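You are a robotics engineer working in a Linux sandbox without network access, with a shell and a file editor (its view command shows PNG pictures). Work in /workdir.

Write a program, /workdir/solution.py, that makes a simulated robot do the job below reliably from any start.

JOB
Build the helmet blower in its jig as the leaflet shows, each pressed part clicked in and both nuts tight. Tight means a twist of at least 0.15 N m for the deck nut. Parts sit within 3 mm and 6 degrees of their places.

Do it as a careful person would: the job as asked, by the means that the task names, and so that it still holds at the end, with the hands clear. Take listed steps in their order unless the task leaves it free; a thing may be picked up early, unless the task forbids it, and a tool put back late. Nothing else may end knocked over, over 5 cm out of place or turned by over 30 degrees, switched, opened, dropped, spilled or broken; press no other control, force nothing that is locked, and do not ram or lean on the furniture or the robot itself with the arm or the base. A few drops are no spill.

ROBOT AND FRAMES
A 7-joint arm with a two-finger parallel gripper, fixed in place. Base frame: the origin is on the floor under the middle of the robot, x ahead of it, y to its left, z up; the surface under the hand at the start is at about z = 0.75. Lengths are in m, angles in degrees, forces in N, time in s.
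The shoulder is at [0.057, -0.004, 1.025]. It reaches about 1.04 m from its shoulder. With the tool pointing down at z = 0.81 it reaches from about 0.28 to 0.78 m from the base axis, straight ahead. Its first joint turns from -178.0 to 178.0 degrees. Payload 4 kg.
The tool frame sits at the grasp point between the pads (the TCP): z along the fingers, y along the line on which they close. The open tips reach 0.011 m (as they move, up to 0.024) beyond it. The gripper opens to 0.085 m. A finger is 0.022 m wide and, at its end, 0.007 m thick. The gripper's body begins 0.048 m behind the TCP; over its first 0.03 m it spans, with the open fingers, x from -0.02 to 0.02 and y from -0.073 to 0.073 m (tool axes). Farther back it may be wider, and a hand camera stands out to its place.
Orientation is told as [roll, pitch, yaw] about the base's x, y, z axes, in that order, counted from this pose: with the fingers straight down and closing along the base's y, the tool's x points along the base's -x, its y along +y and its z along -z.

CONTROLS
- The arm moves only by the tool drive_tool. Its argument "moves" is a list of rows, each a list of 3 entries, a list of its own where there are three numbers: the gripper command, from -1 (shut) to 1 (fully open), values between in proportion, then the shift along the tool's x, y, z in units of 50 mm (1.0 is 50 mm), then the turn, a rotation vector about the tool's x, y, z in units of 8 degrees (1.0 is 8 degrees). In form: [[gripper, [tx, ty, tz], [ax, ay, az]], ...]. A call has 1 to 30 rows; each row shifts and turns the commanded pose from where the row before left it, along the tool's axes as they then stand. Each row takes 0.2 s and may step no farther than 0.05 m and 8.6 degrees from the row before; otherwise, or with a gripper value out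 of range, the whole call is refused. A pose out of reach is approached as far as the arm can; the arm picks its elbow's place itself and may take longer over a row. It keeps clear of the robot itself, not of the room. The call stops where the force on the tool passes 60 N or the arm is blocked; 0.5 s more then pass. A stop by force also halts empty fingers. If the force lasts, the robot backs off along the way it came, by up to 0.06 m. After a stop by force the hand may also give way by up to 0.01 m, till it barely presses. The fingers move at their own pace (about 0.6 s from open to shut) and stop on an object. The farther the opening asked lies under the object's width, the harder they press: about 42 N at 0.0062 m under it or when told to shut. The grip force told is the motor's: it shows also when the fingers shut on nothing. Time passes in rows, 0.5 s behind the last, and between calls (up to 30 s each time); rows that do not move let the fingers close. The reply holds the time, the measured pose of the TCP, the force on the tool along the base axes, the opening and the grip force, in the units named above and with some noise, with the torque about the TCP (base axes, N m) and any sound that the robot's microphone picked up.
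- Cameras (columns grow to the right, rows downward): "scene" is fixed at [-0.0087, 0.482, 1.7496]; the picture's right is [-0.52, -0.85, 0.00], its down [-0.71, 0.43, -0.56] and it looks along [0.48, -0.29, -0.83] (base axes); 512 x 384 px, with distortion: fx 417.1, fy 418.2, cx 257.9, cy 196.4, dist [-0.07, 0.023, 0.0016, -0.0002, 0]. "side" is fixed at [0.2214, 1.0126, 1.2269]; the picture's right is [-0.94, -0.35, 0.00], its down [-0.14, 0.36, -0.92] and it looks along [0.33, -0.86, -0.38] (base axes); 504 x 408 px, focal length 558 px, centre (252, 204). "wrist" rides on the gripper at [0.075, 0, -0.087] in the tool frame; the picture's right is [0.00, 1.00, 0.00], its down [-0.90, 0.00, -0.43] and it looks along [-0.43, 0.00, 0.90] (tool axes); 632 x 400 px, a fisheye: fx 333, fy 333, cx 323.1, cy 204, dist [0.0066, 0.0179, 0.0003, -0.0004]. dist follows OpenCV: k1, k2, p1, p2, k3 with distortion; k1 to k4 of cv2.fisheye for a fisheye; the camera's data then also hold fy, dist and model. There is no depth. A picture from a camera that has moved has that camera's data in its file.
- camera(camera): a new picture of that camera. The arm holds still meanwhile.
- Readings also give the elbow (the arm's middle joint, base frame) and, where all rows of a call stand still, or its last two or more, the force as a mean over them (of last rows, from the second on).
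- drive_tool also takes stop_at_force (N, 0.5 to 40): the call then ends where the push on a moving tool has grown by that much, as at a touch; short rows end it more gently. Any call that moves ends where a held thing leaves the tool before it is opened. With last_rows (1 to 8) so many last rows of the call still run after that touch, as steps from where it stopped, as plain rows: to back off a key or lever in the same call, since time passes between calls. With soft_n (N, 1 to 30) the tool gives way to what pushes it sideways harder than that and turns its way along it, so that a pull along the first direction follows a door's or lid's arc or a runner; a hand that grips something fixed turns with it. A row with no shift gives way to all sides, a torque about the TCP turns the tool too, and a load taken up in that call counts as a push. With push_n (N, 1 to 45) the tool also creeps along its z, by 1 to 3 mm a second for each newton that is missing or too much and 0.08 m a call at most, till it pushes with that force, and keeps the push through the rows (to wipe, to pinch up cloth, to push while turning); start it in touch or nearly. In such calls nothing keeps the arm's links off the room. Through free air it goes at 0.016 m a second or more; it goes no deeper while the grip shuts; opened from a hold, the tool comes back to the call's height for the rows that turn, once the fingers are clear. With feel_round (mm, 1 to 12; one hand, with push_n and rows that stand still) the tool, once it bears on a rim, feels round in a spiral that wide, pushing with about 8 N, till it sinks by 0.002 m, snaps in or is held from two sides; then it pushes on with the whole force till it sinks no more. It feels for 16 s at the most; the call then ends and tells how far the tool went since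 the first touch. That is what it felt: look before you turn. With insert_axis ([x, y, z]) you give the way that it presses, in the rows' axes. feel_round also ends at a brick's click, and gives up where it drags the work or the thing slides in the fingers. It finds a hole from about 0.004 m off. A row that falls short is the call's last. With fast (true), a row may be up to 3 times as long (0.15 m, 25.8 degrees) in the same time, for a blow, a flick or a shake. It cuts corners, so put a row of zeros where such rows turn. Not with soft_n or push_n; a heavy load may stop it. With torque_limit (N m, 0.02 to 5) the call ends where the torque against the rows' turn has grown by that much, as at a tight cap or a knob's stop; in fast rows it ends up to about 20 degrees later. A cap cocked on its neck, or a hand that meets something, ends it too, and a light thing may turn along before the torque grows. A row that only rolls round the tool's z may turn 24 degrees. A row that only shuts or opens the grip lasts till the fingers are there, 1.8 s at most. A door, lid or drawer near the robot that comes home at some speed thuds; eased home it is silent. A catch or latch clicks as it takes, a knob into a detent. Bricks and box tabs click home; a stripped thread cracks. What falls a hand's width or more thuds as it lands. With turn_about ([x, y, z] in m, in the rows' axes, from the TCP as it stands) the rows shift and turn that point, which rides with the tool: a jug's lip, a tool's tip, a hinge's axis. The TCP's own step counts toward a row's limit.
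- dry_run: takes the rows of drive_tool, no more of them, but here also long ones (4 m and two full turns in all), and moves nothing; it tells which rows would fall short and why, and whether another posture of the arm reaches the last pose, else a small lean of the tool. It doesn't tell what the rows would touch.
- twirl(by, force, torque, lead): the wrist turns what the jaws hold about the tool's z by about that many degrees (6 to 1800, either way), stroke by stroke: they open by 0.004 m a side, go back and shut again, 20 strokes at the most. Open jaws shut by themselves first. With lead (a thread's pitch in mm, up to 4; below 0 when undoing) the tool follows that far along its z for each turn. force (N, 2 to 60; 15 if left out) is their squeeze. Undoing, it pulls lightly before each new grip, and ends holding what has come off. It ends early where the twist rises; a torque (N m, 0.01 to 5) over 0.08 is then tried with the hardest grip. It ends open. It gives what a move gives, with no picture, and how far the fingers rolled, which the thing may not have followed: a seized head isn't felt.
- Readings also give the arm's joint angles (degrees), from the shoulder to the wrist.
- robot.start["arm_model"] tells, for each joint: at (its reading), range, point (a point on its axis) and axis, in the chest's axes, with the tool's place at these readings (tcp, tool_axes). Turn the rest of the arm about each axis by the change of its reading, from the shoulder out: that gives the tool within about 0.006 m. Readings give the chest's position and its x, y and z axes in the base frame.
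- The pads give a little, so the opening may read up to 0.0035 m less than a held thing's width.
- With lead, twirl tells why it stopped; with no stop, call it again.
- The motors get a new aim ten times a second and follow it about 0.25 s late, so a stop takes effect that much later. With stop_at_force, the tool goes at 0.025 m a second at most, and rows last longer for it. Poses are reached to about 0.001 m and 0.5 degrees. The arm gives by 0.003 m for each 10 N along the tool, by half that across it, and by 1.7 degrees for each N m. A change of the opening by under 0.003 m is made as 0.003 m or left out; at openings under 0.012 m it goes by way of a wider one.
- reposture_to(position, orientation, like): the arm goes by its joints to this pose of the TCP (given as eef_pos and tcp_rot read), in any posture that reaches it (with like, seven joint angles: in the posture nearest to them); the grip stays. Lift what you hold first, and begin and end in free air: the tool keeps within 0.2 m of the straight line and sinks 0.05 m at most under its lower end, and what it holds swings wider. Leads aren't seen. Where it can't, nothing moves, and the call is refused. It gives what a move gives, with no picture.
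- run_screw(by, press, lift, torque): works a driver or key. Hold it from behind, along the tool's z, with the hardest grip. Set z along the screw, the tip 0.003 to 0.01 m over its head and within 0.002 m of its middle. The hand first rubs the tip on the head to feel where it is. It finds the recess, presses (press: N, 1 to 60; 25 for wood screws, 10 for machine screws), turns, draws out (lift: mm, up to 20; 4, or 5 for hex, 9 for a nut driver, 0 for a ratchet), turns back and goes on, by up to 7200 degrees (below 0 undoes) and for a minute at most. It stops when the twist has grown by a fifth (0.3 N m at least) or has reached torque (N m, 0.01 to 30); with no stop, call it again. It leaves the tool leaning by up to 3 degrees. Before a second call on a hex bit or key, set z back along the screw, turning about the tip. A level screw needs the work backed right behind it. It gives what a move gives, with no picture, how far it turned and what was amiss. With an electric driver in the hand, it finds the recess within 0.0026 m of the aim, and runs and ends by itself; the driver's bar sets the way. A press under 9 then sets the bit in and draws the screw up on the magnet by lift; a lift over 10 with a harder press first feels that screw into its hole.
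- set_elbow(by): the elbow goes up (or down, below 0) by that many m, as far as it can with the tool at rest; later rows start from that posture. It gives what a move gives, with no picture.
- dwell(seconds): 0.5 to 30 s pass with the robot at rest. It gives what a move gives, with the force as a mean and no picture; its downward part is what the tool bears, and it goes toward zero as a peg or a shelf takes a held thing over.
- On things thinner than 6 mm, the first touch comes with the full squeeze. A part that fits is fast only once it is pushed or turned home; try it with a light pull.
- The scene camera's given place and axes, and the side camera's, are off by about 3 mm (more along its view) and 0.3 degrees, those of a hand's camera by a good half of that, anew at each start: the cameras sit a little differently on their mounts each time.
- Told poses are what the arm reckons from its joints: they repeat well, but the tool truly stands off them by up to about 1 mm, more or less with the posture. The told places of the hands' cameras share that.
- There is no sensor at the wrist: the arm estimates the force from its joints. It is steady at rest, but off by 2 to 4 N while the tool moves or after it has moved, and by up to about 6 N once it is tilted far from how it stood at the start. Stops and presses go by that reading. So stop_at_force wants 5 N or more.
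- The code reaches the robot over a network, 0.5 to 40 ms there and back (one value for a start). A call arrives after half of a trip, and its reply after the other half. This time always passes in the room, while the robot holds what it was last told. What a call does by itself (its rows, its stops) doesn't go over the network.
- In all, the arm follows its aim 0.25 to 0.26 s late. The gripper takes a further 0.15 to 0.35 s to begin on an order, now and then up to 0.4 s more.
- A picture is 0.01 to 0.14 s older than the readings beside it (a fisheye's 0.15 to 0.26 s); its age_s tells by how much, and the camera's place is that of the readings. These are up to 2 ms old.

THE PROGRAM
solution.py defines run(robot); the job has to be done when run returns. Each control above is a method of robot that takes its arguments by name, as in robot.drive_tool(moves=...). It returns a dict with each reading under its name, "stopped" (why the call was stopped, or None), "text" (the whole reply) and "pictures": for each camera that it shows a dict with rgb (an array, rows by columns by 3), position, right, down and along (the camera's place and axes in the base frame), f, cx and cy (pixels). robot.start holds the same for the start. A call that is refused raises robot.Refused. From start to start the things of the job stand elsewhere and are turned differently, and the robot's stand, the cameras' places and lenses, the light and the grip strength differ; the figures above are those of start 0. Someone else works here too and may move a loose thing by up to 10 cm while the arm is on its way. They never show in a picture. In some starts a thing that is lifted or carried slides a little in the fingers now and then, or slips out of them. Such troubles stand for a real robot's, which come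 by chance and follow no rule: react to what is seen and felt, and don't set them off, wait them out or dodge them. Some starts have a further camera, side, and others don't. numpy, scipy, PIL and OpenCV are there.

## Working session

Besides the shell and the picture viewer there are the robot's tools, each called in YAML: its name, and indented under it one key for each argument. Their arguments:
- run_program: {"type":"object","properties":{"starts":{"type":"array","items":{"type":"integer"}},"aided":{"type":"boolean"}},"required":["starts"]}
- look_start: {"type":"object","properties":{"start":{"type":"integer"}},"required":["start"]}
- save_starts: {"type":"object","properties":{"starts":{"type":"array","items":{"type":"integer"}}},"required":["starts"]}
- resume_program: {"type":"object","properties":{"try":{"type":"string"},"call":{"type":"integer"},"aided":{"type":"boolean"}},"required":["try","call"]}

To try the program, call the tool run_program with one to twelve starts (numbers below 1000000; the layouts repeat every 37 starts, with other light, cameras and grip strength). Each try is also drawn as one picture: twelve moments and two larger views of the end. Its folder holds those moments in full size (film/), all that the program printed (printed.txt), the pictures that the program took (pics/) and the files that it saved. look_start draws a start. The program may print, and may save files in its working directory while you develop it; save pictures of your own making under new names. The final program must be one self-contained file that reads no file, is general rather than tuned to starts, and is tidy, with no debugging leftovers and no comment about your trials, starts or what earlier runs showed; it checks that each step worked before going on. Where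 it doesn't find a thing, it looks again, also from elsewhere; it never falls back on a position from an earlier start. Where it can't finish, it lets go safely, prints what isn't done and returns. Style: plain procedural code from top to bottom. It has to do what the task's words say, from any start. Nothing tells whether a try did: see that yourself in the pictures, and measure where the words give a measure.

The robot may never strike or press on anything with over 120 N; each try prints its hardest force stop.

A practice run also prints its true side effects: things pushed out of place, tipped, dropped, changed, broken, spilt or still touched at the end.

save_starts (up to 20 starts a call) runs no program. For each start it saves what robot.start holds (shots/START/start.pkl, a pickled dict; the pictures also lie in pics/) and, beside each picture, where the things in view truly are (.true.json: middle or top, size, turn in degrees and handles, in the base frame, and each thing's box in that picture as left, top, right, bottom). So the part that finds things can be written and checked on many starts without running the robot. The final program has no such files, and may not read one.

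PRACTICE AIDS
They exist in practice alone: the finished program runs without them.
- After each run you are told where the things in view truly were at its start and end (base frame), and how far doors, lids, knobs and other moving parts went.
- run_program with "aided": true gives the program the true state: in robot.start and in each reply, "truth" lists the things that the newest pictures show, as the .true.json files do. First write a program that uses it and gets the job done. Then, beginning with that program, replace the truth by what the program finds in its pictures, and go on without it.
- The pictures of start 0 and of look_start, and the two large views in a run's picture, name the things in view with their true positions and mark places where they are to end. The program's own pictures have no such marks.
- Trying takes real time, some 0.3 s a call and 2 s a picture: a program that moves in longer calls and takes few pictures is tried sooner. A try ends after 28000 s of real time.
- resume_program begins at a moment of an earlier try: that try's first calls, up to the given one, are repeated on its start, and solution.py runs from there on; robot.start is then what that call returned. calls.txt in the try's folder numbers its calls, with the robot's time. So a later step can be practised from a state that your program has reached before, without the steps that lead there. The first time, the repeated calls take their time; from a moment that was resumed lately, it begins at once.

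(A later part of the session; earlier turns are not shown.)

```bash
cd /workdir; cat src/40_vision.py src/45_search.py
```

```text
# ---------------------------------------------------------------- pictures

def project(view, points):
    """Pixels of points given in the camera's frame."""
    x, y, z = points[..., 0], points[..., 1], points[..., 2]
    k = view["dist"]
    if view["model"] == "fisheye":
        r = np.hypot(x, y) + 1e-12
        t = np.arctan2(r, z)
        t2 = t * t
        s = t * (1 + t2 * (k[0] + t2 * (k[1] + t2 * (k[2] + t2 * k[3])))) / r
        a, b = x * s, y * s
    else:
        a, b = np.clip(x / np.maximum(z, 1e-3), -1.2, 1.2), np.clip(y / np.maximum(z, 1e-3), -1.2, 1.2)
        r2 = a * a + b * b
        s = 1 + r2 * (k[0] + r2 * (k[1] + r2 * k[4]))
        a, b = a * s + 2 * k[2] * a * b + k[3] * (r2 + 2 * a * a), b * s + k[2] * (r2 + 2 * b * b) + 2 * k[3] * a * b
    return np.stack([view["f"] * a + view["cx"], view["fy"] * b + view["cy"]], -1)


def softened(rgb):
    return cv2.GaussianBlur(16 * np.sqrt(np.asarray(rgb, np.float32)), (0, 0), 0.6)


def make_view(picture):
    view = {"fy": picture["f"], "dist": np.zeros(5), "model": "radial", **picture}
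    axes = Rotation.from_matrix(np.array([picture["right"], picture["down"], picture["along"]], float).T)
    view["told"] = view["T"] = pose(picture["position"], axes.as_matrix())
    view["image"] = softened(picture["rgb"])
    view["grain"] = float(np.percentile(norm(np.diff(view["image"][::4], axis=1)), 40))
    view["hand"] = []
    return view


def bare(view):
    """A view without what was worked out from it, for keeping."""
    return {key: value for key, value in view.items() if key not in ("image", "maps", "hsv", "free", "new")}


def look():
    """A picture from the wrist camera, with the camera's place corrected and the fingers' places noted."""
    view = make_view(S.robot.camera(camera="wrist")["pictures"]["wrist"])
    view["T"], view["tool"], view["time"] = view["told"] @ S.mount, S.tool, S.reply["t"]
    view["hand"] = [(S.tool @ T, prisms) for T, prisms in fingers(S.width)]
    return view


def sample(image, pixels):
    pixels = pixels.astype(np.float32)
    return cv2.remap(image, pixels[..., 0], pixels[..., 1], cv2.INTER_LINEAR, borderMode=cv2.BORDER_REPLICATE)


def in_sight(view, points, blockers):
    """Which points (base frame) lie in the picture with no finger or other thing in the way."""
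    eye = view["T"][:3, 3]
    pixels = project(view, apply(inv(view["T"]), points))
    ok = np.all((pixels > 6) & (pixels < np.array(view["image"].shape[1::-1]) - 7), axis=1)
    nearer = points + 3 * MM * unit(eye - points)
    for T, prisms in view["hand"] + blockers:
        i = np.nonzero(ok)[0]
        back = inv(T)
        ok[i] = ~hidden(prisms, apply(back, nearer[i]), apply(back, eye), 1.0 * MM)
    return ok


def blockers_near(point, skip=()):
    return [(T, model["solids"]) for T, model in things(skip) + [(S.jig, FILTER_STANDS)]
            if norm(apply(T, model["middle"]) - point) < model["reach"] + 0.15]


def things(skip=()):
    """Pose and model of all that stands on the bench, as far as it is known."""
    known = [part for part in S.parts if part.T is not None and part is not S.held and part.name not in skip]
    return [(part.T, SHAPES[part.kind]) for part in known]


# ---------------------------------------------------------------- fitting models to edges

def edges_in_view(model, T, view, blockers):
    points, tangents = visible_edges(model, apply(inv(T), view["T"][:3, 3]))
    ok = in_sight(view, apply(T, points), blockers)
    return points[ok], tangents[ok]


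def share_in_sight(model, T, view, blockers):
    """How much of the edges that a model turns to the camera the view can show."""
    points = visible_edges(model, apply(inv(T), view["T"][:3, 3]))[0]
    return in_sight(view, apply(T, points), blockers).mean()


def nearest_edges(view, pixels, normals, span):
    """How far along its normal each pixel lies from an edge in the picture, and how clear that edge is."""
    s = np.arange(-span - 3, span + 3.01, 0.5)
    line = pixels[:, None] + s[None, :, None] * normals[:, None]
    side = np.c_[-normals[:, 1], normals[:, 0]][:, None]
    profile = sum(sample(view["image"], line + o * side) for o in (-1.5, 0, 1.5)) / 3
    slope = norm(profile[:, 2:] - profile[:, :-2])
    mid = slope[:, 5:-5]
    sharp = np.maximum(mid - np.minimum(slope[:, :-10], slope[:, 10:]) - view["grain"], 0)
    merit = ((mid >= slope[:, 4:-6]) & (mid > slope[:, 6:-4])) * sharp / (sharp + 3) * np.exp(-(s[6:-6] / span) ** 2)
    i, k = np.arange(len(pixels)), merit.argmax(1)
    a, b, c = slope[i, k + 4], slope[i, k + 5], slope[i, k + 6]
    offset = s[k + 6] + np.clip(0.25 * (a - c) / np.minimum(a - 2 * b + c, -1e-6), -0.5, 0.5)
    return offset, (merit[i, k] > 0) * sharp[i, k] / (sharp[i, k] + 1.5)


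def pixel_slopes(view, points, tangents):
    """For edge points in the base frame: their pixels, how these move with the points, and the edges' ways there."""
    pixels = project(view, apply(inv(view["T"]), points[:, None] + 1e-5 * np.eye(4, 3, -1)))
    slopes = (pixels[:, 1:] - pixels[:, :1]) / 1e-5
    return pixels[:, 0], slopes, unit(np.einsum("ni,nij->nj", tangents, slopes))


def edge_equations(view, points, tangents, span):
    """For edge points in the base frame: their misses in pixels, their weights, and the misses' gradients."""
    pixels, slopes, along = pixel_slopes(view, points, tangents)
    normals = np.c_[-along[:, 1], along[:, 0]]
    return (*nearest_edges(view, pixels, normals, span), np.einsum("nij,nj->ni", slopes, normals))


def robust_step(A, miss, weight, prior, offset, span):
    x = np.zeros(A.shape[1])
    for _ in range(4):
        w = weight / (1 + ((miss - A @ x) / (0.3 * span)) ** 2)
        x = np.linalg.solve((A.T * w) @ A + np.diag(prior ** -2.0), (A.T * w) @ miss - offset * prior ** -2.0)
    return x


def leeway(shifts_mm, turns_degrees):
    return np.r_[np.broadcast_to(shifts_mm, 3) * MM, np.radians(np.broadcast_to(turns_degrees, 3))]


def borne_out(support, slopes):
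    """The share of edges that have support, in the level direction where it is least and in all, averaged."""
    facing = (unit(slopes[:, :2]) @ [np.cos(np.arange(8) * np.pi / 8), np.sin(np.arange(8) * np.pi / 8)]) ** 4
    return (support.mean() + (support @ facing / (facing.sum(0) + 0.5)).min()) / 2


def fit(model, guess, views, prior, blockers=(), spans=(6, 4, 3, 2, 1.5, 1.5), axes=np.eye(3)):
    """Draws a model from a guessed pose onto the edges in the views; prior is its leeway along and about the axes.
    Returns the pose and the share of the model's edges that the pictures bear out."""
    frame = pose(apply(guess, model["middle"]), axes)
    x, T, share = np.zeros(6), guess, 0.0
    for span in spans:
        rows = []
        for view in views:
            points, tangents = edges_in_view(model, T, view, list(blockers))
            if len(points) > 8:
                points = apply(T, points)
                miss, weight, slope = edge_equations(view, points, tangents @ T[:3, :3].T, span)
                arm = points - apply(T, model["middle"])
                rows.append(np.c_[slope @ axes, np.cross(arm, slope) @ axes, miss, weight])
        if not rows:
            return guess, 0.0
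        rows = np.vstack(rows)
        step = robust_step(rows[:, :6], rows[:, 6], rows[:, 7] * min(1.0, 150 / len(rows)), prior, x, span)
        share = borne_out(rows[:, 7] * np.exp(-(rows[:, 6] - rows[:, :6] @ step) ** 2), rows[:, :3] @ axes.T)
        x += step
        T = frame @ twist(x) @ inv(frame) @ guess
    return T, share


def calibrate_camera(views, guess):
    """Finds the jig and the wrist camera's seat on its mount together, from several views of the base."""
    model, prior = SHAPES["base"], np.r_[leeway((20, 20, 0.3), (0.1, 0.1, 5)), leeway(2, 0.2)]
    x, T = np.zeros(12), guess
    for span in (6, 5, 4, 3, 2, 1.5, 1.5):
        rows = []
        for view in views:
            view["T"] = view["told"] @ twist(x[6:])
            points, tangents = edges_in_view(model, T, view, [])
            points = apply(T, points)
            miss, weight, slope = edge_equations(view, points, tangents @ T[:3, :3].T, span)
            own, eye = view["T"][:3, :3], view["T"][:3, 3]
            rows.append(np.c_[slope, np.cross(points - T[:3, 3], slope),
                              -slope @ own, -np.cross(points - eye, slope) @ own, miss, weight])
        rows = np.vstack(rows)
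        x += robust_step(rows[:, :12], rows[:, 12], rows[:, 13] * 500 / len(rows), prior, x, span)
        T = pose(guess[:3, 3] + x[:3], twist(x[:6])[:3, :3] @ guess[:3, :3])
    S.mount = twist(x[6:])
    for view in views:
        view["T"] = view["told"] @ S.mount
    return T


# ---------------------------------------------------------------- finding the jig

def guess_jig(view):
    """Where a view shows the long pale mat on the dark bench with the dark base at its middle: (score, pose)."""
    cell = 0.006
    u, v = np.meshgrid(np.arange(-1.1, 1.1, cell), np.arange(0.2, 0.85, cell))
    grey = cv2.GaussianBlur(np.log(view["image"].mean(2) + 10), (0, 0), 0.7)

    def line(rise, length, du, dv):
        mean = cv2.blur(rise, (int(length[0] / cell) | 1, int(length[1] / cell) | 1))
        return np.roll(mean, (-round(dv / cell), -round(du / cell)), (0, 1))

    best = (-np.inf, None)
    for yaw in np.arange(0, 360, 1.5):
        frame = shift(*S.shoulder[:2], BENCH_HEIGHT + 0.006) @ turn("z", yaw)
        pixels = project(view, apply(inv(view["T"]) @ frame, np.dstack([u, v, 0 * u])))
        seen = np.all((pixels > 0) & (pixels < grey.shape[::-1]), axis=2)
        flat = np.where(seen, sample(grey, pixels), np.nan)
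        rise_v, rise_u = (np.nan_to_num(np.clip((np.roll(flat, -1, a) - np.roll(flat, 1, a)) / 0.15, -1, 1)) for a in (0, 1))
        score = (2 * line(rise_v, (0.86, 0), 0, -0.083) - line(rise_v, (0.86, 0), 0, 0.083)
                 + 0.5 * (line(rise_u, (0, 0.15), -0.441, 0) - line(rise_u, (0, 0.15), 0.441, 0))
                 + 0.5 * (line(rise_u, (0, 0.11), 0.09, 0) - line(rise_u, (0, 0.11), -0.09, 0))
                 - line(np.abs(rise_v), (0.8, 0.08), 0, -0.16))
        score[(np.hypot(u, v) > 0.75) | (v < 0.3)] = -np.inf
        i = np.unravel_index(score.argmax(), score.shape)
        if score[i] > best[0]:
            best = (score[i], frame @ shift(u[i], v[i]))
    return best


# ---------------------------------------------------------------- searching for a model near a guess

def gradients(view):
    """How clearly an edge runs through each pixel (0 to 1), and the direction of its normal."""
    smooth = cv2.GaussianBlur(view["image"], (0, 0), 0.7)
    gx, gy = cv2.Sobel(smooth, -1, 1, 0) / 8, cv2.Sobel(smooth, -1, 0, 1) / 8
    a, b = (gx * gx - gy * gy).sum(2), 2 * (gx * gy).sum(2)
    power = np.hypot(a, b)
    return power / (power + max(4.0, 8 * np.median(power))), np.arctan2(b, a) / 2


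def direction_bins(along):
    return np.round(np.arctan2(along[:, 0], -along[:, 1]) / (np.pi / 8)).astype(int) % 8


def edge_maps(view):
    """How clearly an edge of each of eight directions runs through or right by each pixel."""
    if "maps" not in view:
        clear, direction = gradients(view)
        maps = [cv2.dilate(clear * np.cos(direction - k * np.pi / 8) ** 10, np.ones((3, 3))) for k in range(8)]
        view["maps"] = (255 * np.array([cv2.GaussianBlur(m.astype(np.float32), (0, 0), 0.7) for m in maps])).astype(np.uint8)
    return view["maps"]


def slide(model, T, views, shifts, blockers=(), most=90):
    """How well the model's edges meet those of the views, for each shift of the pose T."""
    total, count = np.zeros(len(shifts)), 0.0
    for view in views:
        points, tangents = visible_edges(model, apply(inv(T), view["T"][:3, 3]))
        every = max(1, len(points) // most)
        points, tangents = apply(T, points[::every]), tangents[::every] @ T[:3, :3].T
        ok = in_sight(view, points, list(blockers))
        if not ok.any():
            continue
        pixels, slopes, along = pixel_slopes(view, points[ok], tangents[ok])
        maps = edge_maps(view)
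        u, v = (np.clip(pixels[:, k, None] + slopes[..., k] @ shifts.T + 0.5, 0, maps.shape[2 - k] - 1).astype(int)
                for k in (0, 1))
        total += maps[direction_bins(along)[:, None], v, u].sum(0) / 255 / len(ok)
        count += ok.mean()
    return total / (count + 0.15)


def grid(radius, cell, height=0.0):
    """Shifts up to that far level and up to that far up and down."""
    level, upright = (np.arange(-np.ceil(far / cell), np.ceil(far / cell) + 1) * cell for far in (radius, height))
    return np.stack(np.meshgrid(level, level, upright, indexing="ij"), -1).reshape(-1, 3)


def best_match(model, guesses, views, shifts, blockers=(), most=90):
    """Slides each guessed pose about and returns the outcomes as (score, pose), best first."""
    found = []
    for T in guesses:
        scores = slide(model, T, views, shifts, blockers, most)
        found.append((scores.max(), shift(*shifts[scores.argmax()]) @ T))
    return sorted(found, key=lambda item: -item[0])
```

```bash
cd /workdir; cat src/47_detect.py src/48_fallen.py
```

```text
# ---------------------------------------------------------------- finding the parts

CELL = 1.5 * MM
LEVELS = np.r_[-6:33:3, 33:94:6] * MM
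FIELD = np.dstack(np.meshgrid(np.arange(-0.66, 0.66, CELL), np.arange(-0.39, 0.27, CELL))).astype(np.float32)


def ground(points):
    """The height of the table, the mat or the blower under points in the jig's frame."""
    within = [section_distance(prism, points[..., 0], points[..., 1]) < 0 for prism in (BLOWER, MAT)]
    return np.select(within, [(DECK_TOP if named("deck").fixed else FLOOR) * MM, 0.0], MAT[2])


def settled(model, T):
    """The pose lowered onto the bench, and tipped over the mat's edge if it would not stay on it."""
    T = inv(S.jig) @ T
    middle = apply(T, model["weight"])
    beyond = np.abs(middle[:2]) - MAT[4:6]
    outward = np.sign(middle) * np.eye(3)[beyond.argmax()]
    options = []
    for tip in np.arange(0, 38, 2) if 0 < beyond.max() < model["reach"] else [0]:
        tipped = twist(np.r_[middle, np.radians(tip) * np.cross(UP, outward)]) @ shift(*-middle) @ T
        skin = apply(tipped, model["skin"])
        options.append(raised(tipped, (ground(skin) - skin[:, 2]).max()))
    return S.jig @ min(options, key=lambda option: apply(option, model["weight"])[2])


def on_the_bench(kind, T):
    """Whether a part at that pose stands or lies level on the mat or the table."""
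    lowest = apply(inv(S.jig) @ T, SHAPES[kind]["skin"])[:, 2].min()
    return lowest < 0.002 and angle_between(T[2, :3], level(kind, T)[2, :3]) < 4


def level(kind, T):
    """The pose turned about the part's middle by the least that makes it stand or lie level."""
    up = T[2, :3]
    if abs(up[2]) > 0.7 or KINDS[kind].spin >= 90:
        down_to = np.sign(up) * np.eye(3)[np.abs(up).argmax()]
    else:
        down_to = unit(up * [1, 1, 0])
    middle = shift(*SHAPES[kind]["middle"])
    return T @ middle @ twist(np.r_[0, 0, 0, unit(np.cross(down_to, up)) * np.radians(angle_between(up, down_to))]) @ inv(middle)


def hue_map(view, hue):
    """Where the view, rid of its colour cast, shows that hue, or no strong colour for None."""
    if "hsv" not in view:
        rgb = cv2.GaussianBlur(np.asarray(view["rgb"], np.float32), (0, 0), 0.8)
        some = rgb[::6, ::6].reshape(-1, 3) + 1
        cast = np.median(some / some.mean(1, keepdims=True), 0)
        view["hsv"] = cv2.cvtColor(np.clip(rgb / cast, 0, 255).astype(np.uint8), cv2.COLOR_RGB2HSV)
    h, s, v = cv2.split(view["hsv"])
    if hue is None:
        return ((s < 85) | (v < 30)).astype(np.float32)
    return ((s > 55) & (v > 30)) * cv2.LUT(h, (np.abs(wrap(2.0 * np.arange(256) - hue)) < 12).astype(np.float32))


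def finger_mask(view):
    """Where the picture is not taken up by the fingers."""
    free = np.zeros(view["image"].shape[:2], np.uint8)
    free[4:-4, 4:-4] = 1
    for T, prisms in view["hand"]:
        for x, y, z0, z1, hx, hy, _, _ in prisms:
            corners = list(itertools.product((x - hx, x + hx), (y - hy, y + hy), (z0, z1)))
            pixels = project(view, apply(inv(view["T"]) @ T, corners))
            cv2.fillConvexPoly(free, cv2.convexHull(pixels.astype(np.int32)), 0)
    return cv2.erode(free, np.ones((15, 15)))


def level_layer(views, height, measure):
    """The mean over the views of what measure makes of each, laid onto the plane that high over the mat."""
    coarse = FIELD[3::8, 3::8] + 0.5 * CELL
    points = apply(S.jig, np.dstack([coarse, np.full(coarse.shape[:2], height)]))
    total, weights = 0.0, np.zeros(FIELD.shape[:2] + (1,), np.float32)
    for view in views:
        steep = unit(view["T"][:3, 3] - points)[..., 2]
        rows, columns = np.nonzero(steep > 0.68)
        if not len(rows):
            continue
        if "free" not in view:
            view["free"] = finger_mask(view)
        part = np.s_[rows.min():rows.max() + 1, columns.min():columns.max() + 1]
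        pixels = cv2.resize(project(view, apply(inv(view["T"]), points[part])).astype(np.float32), None, fx=8, fy=8)
        weight = sample(view["free"], pixels) * cv2.resize(np.clip(5 * (steep[part] - 0.68), 0, 1), None, fx=8, fy=8)
        values = measure(view, pixels) * weight[..., None].astype(np.float32)
        if np.isscalar(total):
            total = np.zeros(FIELD.shape[:2] + values.shape[2:], np.float32)
        part = np.s_[8 * rows.min():8 * rows.max() + 8, 8 * columns.min():8 * columns.max() + 8]
        total[part] += values
        weights[part] += weight[..., None]
    return total / (weights + 0.2)


def edge_directions(view, pixels):
    """The edges as vectors at twice the angle of their normals, of length 1 where they are clear."""
    flat = cv2.GaussianBlur(sample(view["image"], pixels), (0, 0), 0.6)
    gx, gy = (cv2.Sobel(flat, -1, *order, scale=0.125) for order in ((1, 0), (0, 1)))
    add = np.ones((1, 3), np.float32)
    a, b = cv2.transform(gx * gx - gy * gy, add), cv2.transform(2 * gx * gy, add)
    scale = 1 / (cv2.magnitude(a, b) + 2 + 2 * view["grain"] ** 2)
    return cv2.merge([a * scale, b * scale])


def resting_poses(kind, rests):
    """The kind's poses on a level floor, at all its different yaws, with its middle over the origin."""
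    model, spin = SHAPES[kind], KINDS[kind].spin
    for rest in rests:
        skin = apply(rest, model["skin"] - model["middle"])
        period = spin if abs(rest[2, 2]) > 0.5 else 180 if KINDS[kind].flips else 360
        count = int(np.ceil(np.radians(period) * norm(skin[:, :2]).max() / max(3 * MM, model["reach"] / 22)))
        for yaw in np.arange(max(count, 1)) * period / max(count, 1):
            yield yaw, shift(0, 0, -skin[:, 2].min()) @ turn("z", yaw) @ rest @ shift(*-model["middle"])


def likely_poses(kind, rests, edges, allowed, number):
    """The places among the allowed cells where level edges lie as this kind's would, best first."""
    model, cells = SHAPES[kind], np.flatnonzero(allowed)
    best, which, poses = np.zeros(len(cells), np.float32), np.zeros(len(cells), int), list(resting_poses(kind, rests))
    spots = FIELD.reshape(-1, 2)[cells]
    sunk = np.digitize(section_distance(MAT, *spots.T), [1 * MM, 10 * MM])
    for k, (yaw, T) in enumerate(poses):
        points, tangents = visible_edges(model, apply(inv(T), (0, 0, 0.3)))
        points, tangents = apply(T, points), tangents @ T[:3, :3].T
        level = np.flatnonzero(np.abs(tangents[:, 2]) < 0.5)
        along = np.abs(tangents[level] @ turn("z", yaw)[:3, 0]) > 0.7
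        sums, alive = np.zeros((2, len(cells)), np.float32), np.arange(len(cells))
        for n in range(24):
            for k_sum, group in enumerate((level[along], level[~along])):
                i = group[int(n * 0.618 % 1 * len(group))]
                x, y = np.round(points[i, :2] / CELL).astype(int)
                layers = np.abs(LEVELS[:, None] - points[i, 2] + [0, 3 * MM, 6 * MM]).argmin(0) * allowed.size
                found = edges.take(cells[alive] + layers[sunk[alive]] + y * FIELD.shape[1] + x, mode="clip").view(np.int8)
                double = 2 * np.radians(heading(tangents[i]))
                sums[k_sum] -= found[::2] * np.float32(np.cos(double) / 127) + found[1::2] * np.float32(np.sin(double) / 127)
            score = (sums.min(0) + sums.mean(0)) / (2 * n + 2)
            if n in (3, 9):
                alive, sums = alive[score > 0.08], sums[:, score > 0.08]
        better = score > best[alive]
        best[alive[better]], which[alive[better]] = score[better], k
    out = []
    while len(out) < number and len(cells) and best.max() > 0.12:
        i = best.argmax()
        out.append((best[i], S.jig @ shift(*spots[i]) @ poses[which[i]][1]))
        best[norm(spots - spots[i]) < 0.012] = 0
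    return out


def views_of(point, views, blockers, most=4):
    """The nearest views that show the point."""
    seen = [view for view in views if in_sight(view, point[None], blockers)[0]]
    return sorted(seen, key=lambda view: norm(view["T"][:3, 3] - point))[:most]


def colour_share(kind, T, views, blockers):
    model, seen = SHAPES[kind], []
    points = apply(T, model["skin"] + 1.5 * MM * unit(model["middle"] - model["skin"]))
    for view in views:
        pixels = project(view, apply(inv(view["T"]), points))[None]
        seen += list(sample(hue_map(view, KINDS[kind].hue), pixels)[0][in_sight(view, points, blockers)])
    return np.mean(seen) if seen else 0.0


def look_alikes(kind, T):
    """The pose and those that are easily taken for it."""
    body = shift(0, 0, SHAPES[kind]["solids"][0][2:4].mean())
    others = {"deck": [turn("z", 180)], "timer": [turn("z", 90)]}.get(kind, [])
    if kind in ("timer", "motor") and T[2, 2] < 0.99:
        others += [INVERTED] + [INVERTED @ other for other in others]
    return [T] + [T @ body @ other @ inv(body) for other in others]


def ways_to_rest(model, T):
    """How a thing could rest about where T puts it: by the mat's edge on the mat, beside it or across the edge."""
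    outward = np.sign(apply(inv(S.jig) @ T, model["middle"])[:2])
    rests = []
    for nudge in (0, -3 * MM, 3 * MM):
        move_by = S.jig[:3, :2] @ (nudge * outward)
        rest = shift(*-move_by) @ settled(model, shift(*move_by) @ T)
        if all(norm(untwist(inv(rest) @ other) * [100, 100, 100, 2, 2, 2]) > 0.2 for other in rests):
            rests.append(rest)
    return rests


def examine(kind, guess, views):
    """Fits a kind near a guessed resting pose: (how well it is borne out, pose)."""
    model = SHAPES[kind]
    blockers = blockers_near(apply(guess, model["middle"]))
    views = views_of(apply(settled(model, guess), model["middle"]) + 0.3 * model["reach"] * UP, views, blockers)
    best = (0.0, guess)
    for start in [rest for T in look_alikes(kind, guess) for rest in ways_to_rest(model, T)]:
        start = best_match(model, [start], views, grid(3 * MM, 0.75 * MM), blockers)[0][1]
        T, share = fit(model, start, views, leeway((4, 4, 1.5), (4, 4, 8)), blockers, (4, 3, 2, 1.5))
        best = max(best, (share, T), key=lambda item: item[0])
    return best[0] * min(1.0, colour_share(kind, best[1], views, blockers) / 0.5), best[1]


def free_cells(reach):
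    """Where on the bench the middle of a thing could be that reaches at least that far to all sides."""
    coarse = FIELD[1::4, 1::4]
    free = (np.abs(coarse[..., 0]) < 0.58) & (coarse[..., 1] > -0.31) & (coarse[..., 1] < 0.18)
    for T, model in things() + [(S.jig @ T, model) for T, model in BENCH[2:]]:
        near = free & (norm(coarse - apply(inv(S.jig) @ T, model["middle"])[:2]) < model["reach"] + reach)
        points = apply(S.jig, np.c_[coarse[near], np.full(near.sum(), 0.003)])
        filled = [np.r_[prism[:7], 0] for prism in model["room"]]
        free[near] = ~hidden(filled, apply(inv(T), points), apply(inv(T), S.jig[:3, 3] + 100 * UP), reach)
    return cv2.resize(free.astype(np.uint8), None, fx=4, fy=4, interpolation=cv2.INTER_NEAREST) > 0


def mistaken(kind, T):
    """Whether something at that pose was taken for the kind before, and a closer look said no."""
    return any(kind == other and norm(apply(T, SHAPES[kind]["middle"]) - spot) < 0.005 for other, spot in S.mistaken)


def find_parts(views, enough=0.4):
    """Looks in the views for every part whose place is not known."""
    edges = np.array([(127 * cv2.GaussianBlur(level_layer(views, z, edge_directions), (0, 0), 0.7)).astype(np.int8)
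                      for z in LEVELS])
    strength = norm(edges[5] / 127).astype(np.float32)

    @functools.lru_cache(maxsize=1)
    def colour(hue):
        return level_layer(views, 0.012, lambda view, pixels: sample(hue_map(view, hue), pixels)[..., None])

    for kind, traits in KINDS.items():
        for rests in traits.rests:
            wanted = [part for part in S.parts if part.kind == kind and part.T is None]
            if not wanted:
                break
            model = SHAPES[kind]
            width = int(2 * min(model["reach"], 0.03) / CELL) | 1
            busy = cv2.blur(strength, (width, width))
            allowed = free_cells(0.003) & (cv2.blur(colour(traits.hue), (width, width)) > (0.4 if traits.hue is None else 0.06))
            allowed[::2, ::2] = allowed[1::2, 1::2] = False
            guesses = likely_poses(kind, rests, edges.view(np.int16), allowed & (busy > 0.05), len(wanted) + 9)
            found = []
            for _, T in guesses:
                if sum(share > 0.52 for share, _ in found) < len(wanted):
                    found.append(examine(kind, T, views))
            debug(kind, guesses, found)  #D
            for share, T in sorted(found, key=lambda item: -item[0]):
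                if wanted and share > enough and not mistaken(kind, T) and gap(apply(T, model["skin"]), things()) > -0.003:
                    wanted.pop(0).T = T


# ---------------------------------------------------------------- finding a fallen part in any attitude

def modelled_edges(view):
    """For each of eight directions, where the view should show edges of the things whose places are known."""
    maps, back = np.zeros((8,) + view["image"].shape[:2], np.uint8), inv(view["T"])
    for T, model in things() + [(S.jig @ T, model) for T, model in BENCH[:2]]:
        points, tangents = visible_edges(model, apply(inv(T), view["T"][:3, 3]))
        ends = project(view, apply(back @ T, points[:, None] + tangents[:, None] * [[-0.5], [0.5]] * model["step"]))
        bins = direction_bins(ends[:, 1] - ends[:, 0])
        for k in range(8):
            cv2.polylines(maps[k], np.round(ends[(bins - k + 1) % 8 < 3]).astype(np.int32), False, 255, 3)
    return maps


def seen_as_from(view, before):
    """An earlier picture from nearly the same place, drawn onto the view's pixels."""
    ahead = apply(view["T"], grid(0.2, 0.1) + (0, 0, 0.25))
    now, then = (project(each, apply(inv(each["T"]), ahead)) for each in (view, before))
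    warp = np.linalg.lstsq(np.c_[then, np.ones(len(then))], now, rcond=None)[0].T
    return cv2.warpAffine(softened(before["rgb"]), warp, view["image"].shape[1::-1], borderMode=cv2.BORDER_REPLICATE)


def new_edges(view, before=None):
    """The direction (0 to 7) of each edge that neither a known thing nor an earlier view accounts for; -1 elsewhere."""
    clear, direction = gradients(view)
    pixels = np.dstack(np.meshgrid(np.arange(clear.shape[1]), np.arange(clear.shape[0])))
    across = np.dstack([np.cos(direction), np.sin(direction)])
    crest = (clear > 0.4) & (clear >= np.maximum(sample(clear, pixels + across), sample(clear, pixels - across)))
    old = modelled_edges(view)
    if before is not None:
        image = seen_as_from(view, before)
        old = np.maximum(old, edge_maps({"image": image}))
        change = cv2.GaussianBlur(view["image"] - image, (0, 0), 1.5)
        change = norm(change - np.median(change, (0, 1)))
        crest &= cv2.dilate(change, np.ones((5, 5))) > 4 + 3 * np.median(change)
    bins = np.round(direction / (np.pi / 8)).astype(int) % 8
    crest &= np.take_along_axis(old, bins[None], 0)[0] < 110 * clear
    return np.where(crest & finger_mask(view), bins, -1).astype(np.int8)


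def odd_spots(kind, views, number):
    """The spots over the bench at which the views show most new edges, and the kind's colour; best first."""
    reach, hue = SHAPES[kind]["reach"], KINDS[kind].hue
    spots = np.mgrid[-0.62:0.62:0.006, -0.32:0.22:0.006, 0:0.19:0.009].reshape(3, -1).T
    spots = apply(S.jig, spots[(spots[:, 2] > ground(spots)) & (spots[:, 2] < 0.075 + 2 * ground(spots))])
    total, count = np.zeros(len(spots)), np.zeros(len(spots))
    for view in views:
        size = 0.45 * reach * view["f"] / 0.28
        busy = cv2.GaussianBlur((view["new"] >= 0).astype(np.float32), (0, 0), size)
        if hue is not None:
            busy = busy * np.sqrt(cv2.GaussianBlur(hue_map(view, hue), (0, 0), size))
        near = np.flatnonzero(unit(view["T"][:3, 3] - spots)[:, 2] > 0.6)
        u, v = np.clip(project(view, apply(inv(view["T"]), spots[near])), 0, np.array(busy.shape[::-1]) - 1).astype(int).T
        seen = finger_mask(view)[v, u]
        total[near] += seen * np.sqrt(busy[v, u])
        count[near] += seen
    score, bodies, out = total / (count + 1) * (count > 1), surroundings(), []
    while len(out) < number and score.max() > 0:
        spot = spots[score.argmax()]
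        clear = gap(spot[None], bodies) > 0
        score[norm((spots - spot) * [1, 1, 0.6]) < (reach if clear else 0.004)] = 0
        out += [spot] * int(clear)
    return out


def attitudes(kind):
    """Turns of a kind, about 18 degrees apart, that cover all its looks."""
    traits = KINDS[kind]
    for tilt in range(0, 37 if kind == "deck" else 91 if traits.flips else 181, 18):
        for side in np.linspace(0, 360, max(1, round(20 * np.sin(np.radians(tilt)))), endpoint=False):
            for spin in np.arange(0, traits.spin or 1, 18):
                yield turn("z", side) @ turn("y", tilt) @ turn("z", spin)


def lenient(view, spot, slack):
    """The view with only its new edges, as broad as things at that spot that miss them by the slack."""
    width = 1.5 + view["f"] * slack / norm(view["T"][:3, 3] - spot)
    others = (((view["new"] < 0) | ((view["new"] - k + 1) % 8 > 2)).astype(np.uint8) for k in range(8))
    maps = [(255 * np.exp(-(cv2.distanceTransform(gaps, cv2.DIST_L2, 3) / width) ** 2)).astype(np.uint8) for gaps in others]
    return {**view, "hand": [], "maps": np.array(maps)}


def match_any_attitude(kind, spot, views):
    """Searches from coarse to fine for the kind's pose near a spot: (how well it is borne out, pose)."""
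    model, blockers = SHAPES[kind], blockers_near(spot)
    views, middle = views_of(spot, views, blockers), shift(*model["middle"])
    guesses = [shift(*spot) @ R @ inv(middle) for R in attitudes(kind)]
    for apart, steps, keep in ((18, 4, 12), (9, 2, 6), (4.5, 2, 6)):
        cell = model["reach"] * np.radians(apart) / 2
        ranked = best_match(model, guesses, [lenient(view, spot, 0.7 * cell) for view in views],
                            grid(steps * cell, cell, steps * cell), most=36)
        best = []
        for _, T in ranked:
            if len(best) < keep and all(norm(T[:3, :3] - other[:3, :3]).max() > np.radians(1.2 * apart) for other in best):
                best.append(T)
        guesses = [T @ middle @ twist(np.r_[0, 0, 0, np.radians(apart / 2) * v]) @ inv(middle)
                   for T in best for v in grid(1, 1, 1 if KINDS[kind].spin else 0)]
    found, strict = [], [lenient(view, spot, 0.0) for view in views]
    for T in [alike for T in best for alike in look_alikes(kind, T)]:
        T, share = fit(model, T, views, leeway(4, 8), blockers, (4, 3, 2, 1.5))
        news = slide(model, T, strict, np.zeros((1, 3)), blockers)[0]
        depth = gap(apply(T, model["skin"]), surroundings())
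        trace(kind, T, share, news, depth)  #D
        if -0.008 < depth < 0.006 and not mistaken(kind, T):
            found.append(((share + news) / 2 * min(1.0, colour_share(kind, T, views, blockers) / 0.5), T))
    return max(found, key=lambda item: item[0], default=(0.0, None))


def find_fallen(part, views, enough):
    """Looks for a part that has newly come to rest, in any attitude and on or against anything."""
    best = (0.0, None)
    for spot in odd_spots(part.kind, views, 8):
        if best[0] < 0.5:
            best = max(best, match_any_attitude(part.kind, spot, views), key=lambda item: item[0])
    log("fallen", part.name, round(best[0], 2), best[1] is not None and (brief(best[1]), against_truth(part, best[1])))  #D
    if best[0] > enough:
        part.T, part.askew = best[1], True
```

```bash
cd /workdir; cat src/50_travel.py src/60_survey.py src/65_plan.py
```

```text
# ---------------------------------------------------------------- keeping clear of things

def surroundings(skip=(), bench=True):
    bodies = things(skip)
    return bodies + [(S.jig @ T, model) for T, model in BENCH] if bench and S.jig is not None else bodies


def gap(points, bodies, most=0.03):
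    """The least distance of the points from the bodies, counted up to most."""
    for T, model in bodies:
        near = points[norm(points - apply(T, model["middle"])) < model["reach"] + most]
        local = apply(inv(T), near)
        for prism in model["room"]:
            close = ((local[:, 2] < prism[3] + most) & (np.abs(local[:, 0] - prism[0]) < prism[4] + most)
                     & (np.abs(local[:, 1] - prism[1]) < prism[5] + most))
            if close.any():
                most = min(most, distance([prism], local[close]).min())
        if most < 0:
            break
    return most


def carried_points():
    """Points on the hand and on what it holds, in the tool frame."""
    points = hand_points(round(S.width / MM / 2) * 2)[::3]
    if S.held is not None:
        points = np.vstack([points, apply(S.hold, SHAPES[S.held.kind]["skin"])])
    return points


def within_reach(T):
    """The pose drawn toward the robot as far as the arm's length requires."""
    to_wrist = T[:3, 3] - S.hand_length * T[:3, 2] - S.shoulder
    excess = norm(to_wrist[:2]) - np.sqrt((S.upper_arm + S.forearm - 0.014) ** 2 - to_wrist[2] ** 2)
    return shift(*(-max(excess, 0) * unit(to_wrist[:2]))) @ T


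def way_to(goal, berth):
    """Waypoints to the goal: straight up, across at the lowest height that clears everything, and straight down."""
    points, bodies = carried_points(), surroundings()
    start = S.aim
    across = norm(goal[:2, 3] - start[:2, 3])
    room = berth + min(0.025, 0.004 + 0.3 * (across + 0.1 * norm(untwist(inv(start) @ goal)[3:])))
    lowest = min(start[2, 3], goal[2, 3])
    if S.held is None and across > 0.1:
        lowest = max(lowest, BENCH_HEIGHT + 0.135)
    for height in np.arange(min(lowest, 1.19), 1.2, 0.015):
        a, b = (within_reach(raised(T, height - T[2, 3])) if height > T[2, 3] else T for T in (start, goal))
        if all(gap(apply(T, points), bodies, room) >= room for T in [a] + between(a, b, 0.02, 12.0)):
            break
    return [T for T, end in ((a, start), (b, goal)) if T is not end] + [goal]


def travel(goal, settle=2, berth=0.0):
    for _ in range(2):
        if move(*way_to(goal, berth), settle=settle):
            return
        if "out of reach" not in S.reply["text"]:
            break
        unwind(goal[:3, 3])
    raise Trouble("the arm did not get where it was sent")


def camera_pose(target, far, R):
    """The pose with the tool turned as R from which the camera looks straight at the target from that far."""
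    R = R[:3, :3]
    return pose(target - R @ (CAMERA_AT + far * unit(np.array([-0.43, 0.0, 0.9]))), R)


def unwind(p):
    """Brings the arm into its plain posture, elbow up and wrist in mid range, high over the bench's front."""
    move(within_reach(raised(S.aim, max(0.0, 1.1 - S.aim[2, 3]))))
    side = azimuth(p)
    for far, height in ((0.42, 1.1), (0.36, 1.15), (0.48, 1.2)):
        goal = np.r_[S.shoulder[:2] + far * unit(p[:2] - S.shoulder[:2]), height]
        try:
            take_reading(S.robot.reposture_to(position=goal.tolist(), orientation=[0.0, 0.0, float(wrap(side + 180))],
                                              like=[float(side), 15, 0, 80, 0, 85, 0]))
            S.aim = S.tool
            return
        except S.robot.Refused:
            continue


# ---------------------------------------------------------------- the first look round

def new_part(name, kind, T=None, fixed=False):
    part = types.SimpleNamespace(name=name, kind=kind, T=T, fixed=fixed, seated=False, parked=False, last_seen=np.zeros(3),
                                 askew=False, way_known=False, missed=False, faint=False, turnovers=0, strokes=0, spots=[])
    S.parts.append(part)
    return part


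def named(name):
    return next(part for part in S.parts if part.name == name)


WHOLE_BENCH = [(x, 0.0) for x in np.linspace(-0.42, 0.42, 7)] + [(x, -0.13) for x in np.linspace(0.42, -0.42, 5)]
WHOLE_BENCH_AGAIN = [(x, -0.2) for x in np.linspace(-0.45, 0.45, 6)] + [(x, 0.05) for x in np.linspace(0.49, -0.49, 8)]


def survey(spots, yaws=(-90, -120, -60)):
    """Pictures from above of spots given in the jig's frame."""
    views = []
    for x, y in spots:
        target = apply(S.jig, (x, y, 0))
        options = [camera_pose(target, far, S.jig @ turn("x", lean) @ turn("z", yaw) @ DOWN)
                   for far in (0.28, 0.34) for yaw in yaws for lean in (22, 10, 35, 0, 48)]
        for goal in options:
            if strain(goal) < 1 and gap(apply(goal, hand_points(84)), surroundings()) >= 0.03:
                travel(goal)
                views.append(look())
                break
    return views


def find_base(views):
    """The jig's pose from views of it, starting from the rough one; None if the base is not seen there."""
    model, base = SHAPES["base"], S.jig[:3, 3]
    views = sorted(views, key=lambda view: norm(view["T"][:3, 3] - base))[:2]
    guesses = [S.jig @ turn("z", a) for a in np.arange(-6, 6.1, 1.5)]
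    T = best_match(model, guesses, views, grid(0.045, 0.0015))[0][1]
    T, share = fit(model, T, views, leeway((10, 10, 3), (0.1, 0.1, 3)), spans=(3, 3, 2, 2, 1.5))
    return shift(0, 0, base[2] - T[2, 3]) @ T if share > 0.3 else None


def circle_round(height, far):
    """Pictures from all round of the spot that high over the jig's middle."""
    target, views = apply(S.jig, (0, 0, height)), []
    outward = np.cross(-UP, np.r_[unit(target[:2] - S.shoulder[:2]), 0])
    for wrist, lean in ((-125, 0), (-60, 0), (0, 24), (0, -12), (60, 0), (125, 0)):
        for more in (0, 8, 16):
            goal = camera_pose(target, far, tool_at(target, wrist, np.radians(lean + more) * outward))
            if np.isfinite(strain(goal)):
                travel(goal, settle=3)
                views.append(look())
                break
    return views


def remember_the_deck():
    """Replaces the earlier pictures of the jig, now that the deck is on."""
    set_opening(WIDEST)
    S.earlier = [view for view in S.earlier if norm(view["tool"][:2, 3] - S.jig[:2, 3]) > 0.12]
    S.earlier += [bare(view) for view in circle_round(DECK_TOP * MM, 0.33)]


def revisit(earlier, berth):
    """New pictures from where these were taken, with the edges that are new in them."""
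    views = []
    for before in sorted(earlier, key=lambda view: view["time"]):
        travel(before["tool"], berth=berth)
        views.append(look())
        views[-1]["new"] = new_edges(views[-1], before)
        log("revisit", before["time"])  #D
    return views


def search_for(part):
    """Looks for a part whose place is not known: round where it was last seen, then over the whole bench.
    The hand keeps so far from everything that the part could stand on top of it."""
    set_opening(WIDEST)
    berth, views = SHAPES[part.kind]["skin"][:, 2].max(), []
    earlier = [view for view in S.earlier if gap(apply(view["tool"], hand_points(84)), things(), berth) >= berth]
    earlier.sort(key=lambda view: norm(apply(view["T"], (0, 0, 0.25))[:2] - part.last_seen[:2]))
    for some, enough in ((earlier[:6], 0.4), (earlier[6:], 0.3)):
        views += revisit(some, berth)
        find_parts(views, 0.52)
        if part.T is None:
            find_fallen(part, views, enough)
        if part.T is not None:
            return
    views.clear()
    find_parts(survey(WHOLE_BENCH_AGAIN, (-60, -120, -90)))
    if part.T is None:
        raise Stuck("the " + part.name + " can not be found")


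# ---------------------------------------------------------------- choosing grasps

# Where each kind is gripped (mm): its width between the pads, the yaw of the closing line from its y axis
# (None: round), half the face's breadth, and the heights between which the face lies.
GRIPS = {
    "motor": [(29.6, None, 0, 1, 27.5)],
    "fan": [(18, None, 0, 11, 20.3)],
    "filter": [(70, 0, 6, 0, 48), (12, 90, 35, 0, 48)],
    "timer": [(20, 0, 11, 0, 40), (22, 90, 10, 0, 40)],
    "cutout": [(14, 0, 12, 0, 28), (24, 90, 7, 0, 28)],
    "deck": [(50, None, 0, 44, 59)],
    "nut": [(22, None, 0, 0, 12)],
    "wheel": [(23, None, 0, 0, 10.2)],
    "heater": [(41.5, None, 0, 0, 30)],
    "duct": [(57, None, 0, 0, 90)],
    "guard": [(56.6, None, 0, 7.7, 18.8)],
    "prop": [(17.6, None, 0, 75.5, 80.4)],
}
GRIPS_WHEN_FALLEN = {"timer": [(5.8, None, 0, 42, 68)], "prop": [(13, None, 0, 20, 62)],
                     "fan": [(53.5, 90 + k * 360 / 7, 12, 1.4, 9.9) for k in range(7)]}
# Squat parts fall upright by themselves when they are let go on their foot's edge, tilted so many degrees.
TOPPLES = {"fan": 60, "guard": 40, "nut": 35, "wheel": 35, "heater": 30}


def is_round(kind):
    return KINDS[kind].spin < 90


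def grasps(kind, T, tilts, fine):
    """The ways to grip a kind that rests at T, tilted so many degrees from its axis: (cost, width, tool in its frame).
    With fine there are more of them, also off the middle of the pads."""
    first_yaw = heading(np.cross(T[2, :3], UP)) - 90 if abs(T[2, 2]) < 0.998 else 0.0
    all_round = first_yaw + np.arange(0, 360, 10 if fine else 15)
    for width, yaw, breadth, z0, z1 in GRIPS[kind] + (GRIPS_WHEN_FALLEN.get(kind, []) if T[2, 2] < 0.9 else []):
        across, up = np.meshgrid(np.linspace(-breadth, breadth, 15 if breadth else 1), np.linspace(z0, z1, 25))
        face = np.c_[across.ravel(), 0 * up.ravel(), up.ravel()] * MM
        tip = fingertip(width * MM)
        for tilt, aside in itertools.product(tilts, (0, -4, 4, -7, 7) if fine else (0,)):
            yaws = [a for a in (all_round if yaw is None else (yaw, yaw + 180))
                    if abs((T @ turn("z", a))[2, 1]) < 0.55 and (T @ turn("z", a) @ turn("y", tilt))[2, 2] > 0.33]
            heights = np.linspace(z0, z1, 3 + min(int((z1 - z0) / 5), 7))[::1 if abs(tilt) <= 90 else -1]
            if tilt % 180 == 0:
                places = [(heights[-1], bite) for bite in (5, 6.5, 8, 9.5, 11, 13, 16, 20, 25, 30) if bite < z1 - z0 + 10]
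            else:
                places = itertools.product(heights[1:], (0, 2.5, 5, 8, 12))
            for height, bite in places if yaws else []:
                G = shift(0, 0, height * MM) @ turn("y", tilt) @ DOWN @ shift(aside * MM, 0, bite * MM - tip)
                on_pad = apply(inv(G), face)
                on_pad = on_pad[(np.abs(on_pad[:, 0]) < 10 * MM) & (on_pad[:, 2] < tip - 0.5 * MM) & (on_pad[:, 2] > tip - 0.036)]
                lever = norm(on_pad.std(0)) if len(on_pad) > 3 else 0.0
                if lever > 1.1 * MM and on_pad[:, 2].min() < tip - 3.5 * MM:
                    cost = 4 * MM / lever + min(abs(tilt), 180 - abs(tilt)) / 90 + abs(aside) / 10 + 2 * (width < 10)
                    for a in yaws:
                        yield cost + 3 * abs((T @ turn("z", a))[2, 1]), width * MM, turn("z", a) @ G


def room_for_hand(tool, width, bodies, own):
    """(cost, margin): how tight it is to come down onto a grasp with the fingers a margin wider on each side."""
    best = (np.inf, None)
    points = apply(tool, hand_points(round(width / MM)))
    shut = gap(points, bodies, 0.006)
    if shut < 0.8 * MM or gap(points, [own], 0.001) < -1.2 * MM:
        return best
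    for margin in (5 * MM, 3 * MM, 2 * MM):
        points = apply(tool, hand_points(round(min(width + 2 * margin, WIDEST) / MM)))
        low = points[points[:, 2] < points[:, 2].min() + 0.06]
        points = np.vstack([points] + [low[::2] + rise * UP for rise in (0.008, 0.02, 0.04)])
        room = min(shut, gap(points, bodies, 0.006), gap(points, [own], 0.006) + 0.5 * MM)
        if room > 0.8 * MM:
            best = min(best, (3 * MM / room + 2 * MM / margin - 0.9, margin), key=lambda item: item[0])
        if room >= min(shut, margin):
            break
    return best


def tool_cost(tool):
    lean, wrist = lean_and_wrist(tool)
    return 2 * strain(tool) + 0.5 * norm(lean) ** 2


def failures_near(tool):
    """How often a grasp much like this one has just failed."""
    return sum(norm(tool[:3, 3] - other[:3, 3]) < 0.008 and norm(tool[:3, :3] - other[:3, :3]).max() < 0.4
               for other in S.grasps_tried)


def either_way_up(part):
    return KINDS[part.kind].flips and not part.way_known


def turned_over(kind, T):
    middle = shift(*SHAPES[kind]["middle"])
    return T @ middle @ INVERTED @ inv(middle)


def plan_transfer(part, targets, tilts, fine):
    """The best grasp to take the part from where it rests to one of the (cost, pose) targets, or None."""
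    model, bodies, known = SHAPES[part.kind], surroundings([part.name]), {}

    def room(tool, width, T):
        key = (np.round(tool[:3] * 2000).astype(int).tobytes(), width)
        if key not in known:
            known[key] = room_for_hand(tool, width, bodies, (T, model))
        return known[key]

    def ends(G):
        """The target poses for this grasp with the arm's cost there, cheapest first."""
        spun = inv(turn("z", heading(G[:2, 1]))) if is_round(part.kind) else np.eye(4)
        key = np.round((spun @ G)[:3, :3], 2).tobytes()
        if key not in known:
            known[key] = sorted(((cost + tool_cost(P @ spun @ G), k) for k, (cost, P) in enumerate(targets)))[:12]
        return [(cost, targets[k][1] @ spun) for cost, k in known[key] if np.isfinite(cost)]

    options = []
    for T in [part.T, turned_over(part.kind, part.T)][:1 + either_way_up(part)]:
        for cost, width, G in grasps(part.kind, T, tilts, fine):
            cost += tool_cost(T @ G) + 0.8 * failures_near(T @ G)
            if np.isfinite(cost) and ends(G):
                options.append((cost + ends(G)[0][0], cost, T, width, G))
    best = types.SimpleNamespace(cost=9.0)
    for least, cost, T, width, G in sorted(options, key=lambda option: option[0])[:6000]:
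        if least > best.cost - 0.1:
            break
        tight, margin = room(T @ G, width, T)
        for end_cost, P in ends(G):
            if cost + tight + end_cost > best.cost - 0.1:
                break
            end_tight, end_margin = room(P @ G, width, P)
            if cost + tight + end_cost + end_tight < best.cost and np.isfinite(strain(P @ G)):
                best = types.SimpleNamespace(cost=cost + tight + end_cost + end_tight, T=T, G=G, P=P, width=width,
                                             margin=margin, end_margin=end_margin)
    return best if best.cost < 9.0 else None


def seat_of(part):
    return named(part.host).T @ part.seat


def seats(part):
    step = 15 if is_round(part.kind) else KINDS[part.kind].spin
    return [(0.0, seat_of(part) @ turn("z", yaw)) for yaw in np.arange(0, 360, step)]


def parking_places(part, rest, nearest=0.36):
    """Free spots on the bench's front strip, with the part turned as rest and at all yaws."""
    model, others, out = SHAPES[part.kind], things([part.name]), []
    here = S.tool[:3, 3] if part is S.held else part.T[:3, 3]
    for x, y in itertools.product(np.arange(-0.48, 0.49, 0.06), (-0.17, -0.23)):
        spot = apply(S.jig, (x, y - max(0.0, model["reach"] - 0.085), 0))
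        far = norm(spot[:2] - S.shoulder[:2])
        if nearest < far < 0.66 and gap(spot[None], others, 0.2) > model["reach"] + 0.05:
            used = sum(norm((spot - other)[:2]) < 0.04 for other in part.spots[1:])
            out.append((2 * norm(spot - here) + 3 * abs(far - 0.52) + 0.4 * used, spot))
    poses = []
    for cost, spot in sorted(out, key=lambda item: item[0])[:8]:
        T = settled(model, pose(spot, rest[:3, :3]) @ shift(*-model["middle"]))
        poses += [(cost, shift(*spot) @ turn("z", yaw) @ shift(*-spot) @ T) for yaw in range(0, 360, 20)]
    return poses


def tilt_of(part):
    tilt = angle_between(part.T[:3, 2], UP)
    return min(tilt, 180 - tilt) if either_way_up(part) else tilt


def handy_to_stand_up(part):
    """Parking places where the part lies on its side, in line with the robot."""
    if is_round(part.kind) or tilt_of(part) >= 135:
        rests = [FLAT @ turn("z", spin) for spin in range(0, 360, 180 if is_round(part.kind) else 90)]
    else:
        rests = [level(part.kind, part.T)]
    poses = []
    for rest in rests:
        for cost, P in parking_places(part, rest, 0.49):
            off = angle_between(P[:2, 2], S.shoulder[:2] - P[:2, 3])
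            if (min(off, 180 - off) if either_way_up(part) else off) < 25:
                poses.append((cost, P))
    return poses


def both_ways(*tilts):
    return sorted({sign * tilt for tilt in tilts for sign in (1, -1)}, key=abs)


def ways_on(part, to_seat, fine):
    """The moves that bring a part nearer to its seat, best first: (what it leads to, targets, tilts of the tool)."""
    tilt = tilt_of(part)
    if tilt < 4 and to_seat and on_the_bench(part.kind, part.T):
        yield "seat", seats(part), [0]
        yield "seat", seats(part), both_ways(11, 22)
    if 45 <= tilt < 135:
        yield "bench", parking_places(part, UPRIGHT), both_ways(48, 55, 62, 69)
    if tilt >= 45 and part.kind in TOPPLES:
        on_edge = [place for lean in both_ways(TOPPLES[part.kind]) for place in parking_places(part, turn("x", lean))]
        yield "topple", on_edge, both_ways(62, 76, 90, 104, 111, 118, 125)
    if tilt >= 135 and part.kind != "fan":
        yield "bench", handy_to_stand_up(part), both_ways(118, 125, 132, 139, 146)
    if fine or not part.parked:
        if tilt < 45:
            yield "bench", parking_places(part, UPRIGHT), both_ways(0, 11, 22, 33) + both_ways(6, 16) * fine
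        elif tilt < 135:
            yield "bench", handy_to_stand_up(part), both_ways(90, 75, 105, 60, 120)
        else:
            yield "bench", parking_places(part, INVERTED, 0.49), [180] + both_ways(169, 158)
    if fine and not on_the_bench(part.kind, part.T):
        yield "topple", parking_places(part, part.T), both_ways(*range(0, 181, 15))


def next_move(part, to_seat=True):
    """A plan that takes the part to its seat or else to a spot from which that is easier; None if there is none."""
    for fine in (False, True):
        plans = []
        for leads_to, targets, tilts in ways_on(part, to_seat, fine):
            plan = plan_transfer(part, targets, tilts, fine)
            if plan:
                plan.leads_to = leads_to
                if plan.cost < 4.8 or part.parked or fine:
                    return plan
                plans.append((plan.cost + len(plans), plan))
        if plans:
            return min(plans, key=lambda item: item[0])[1]
    return None
```

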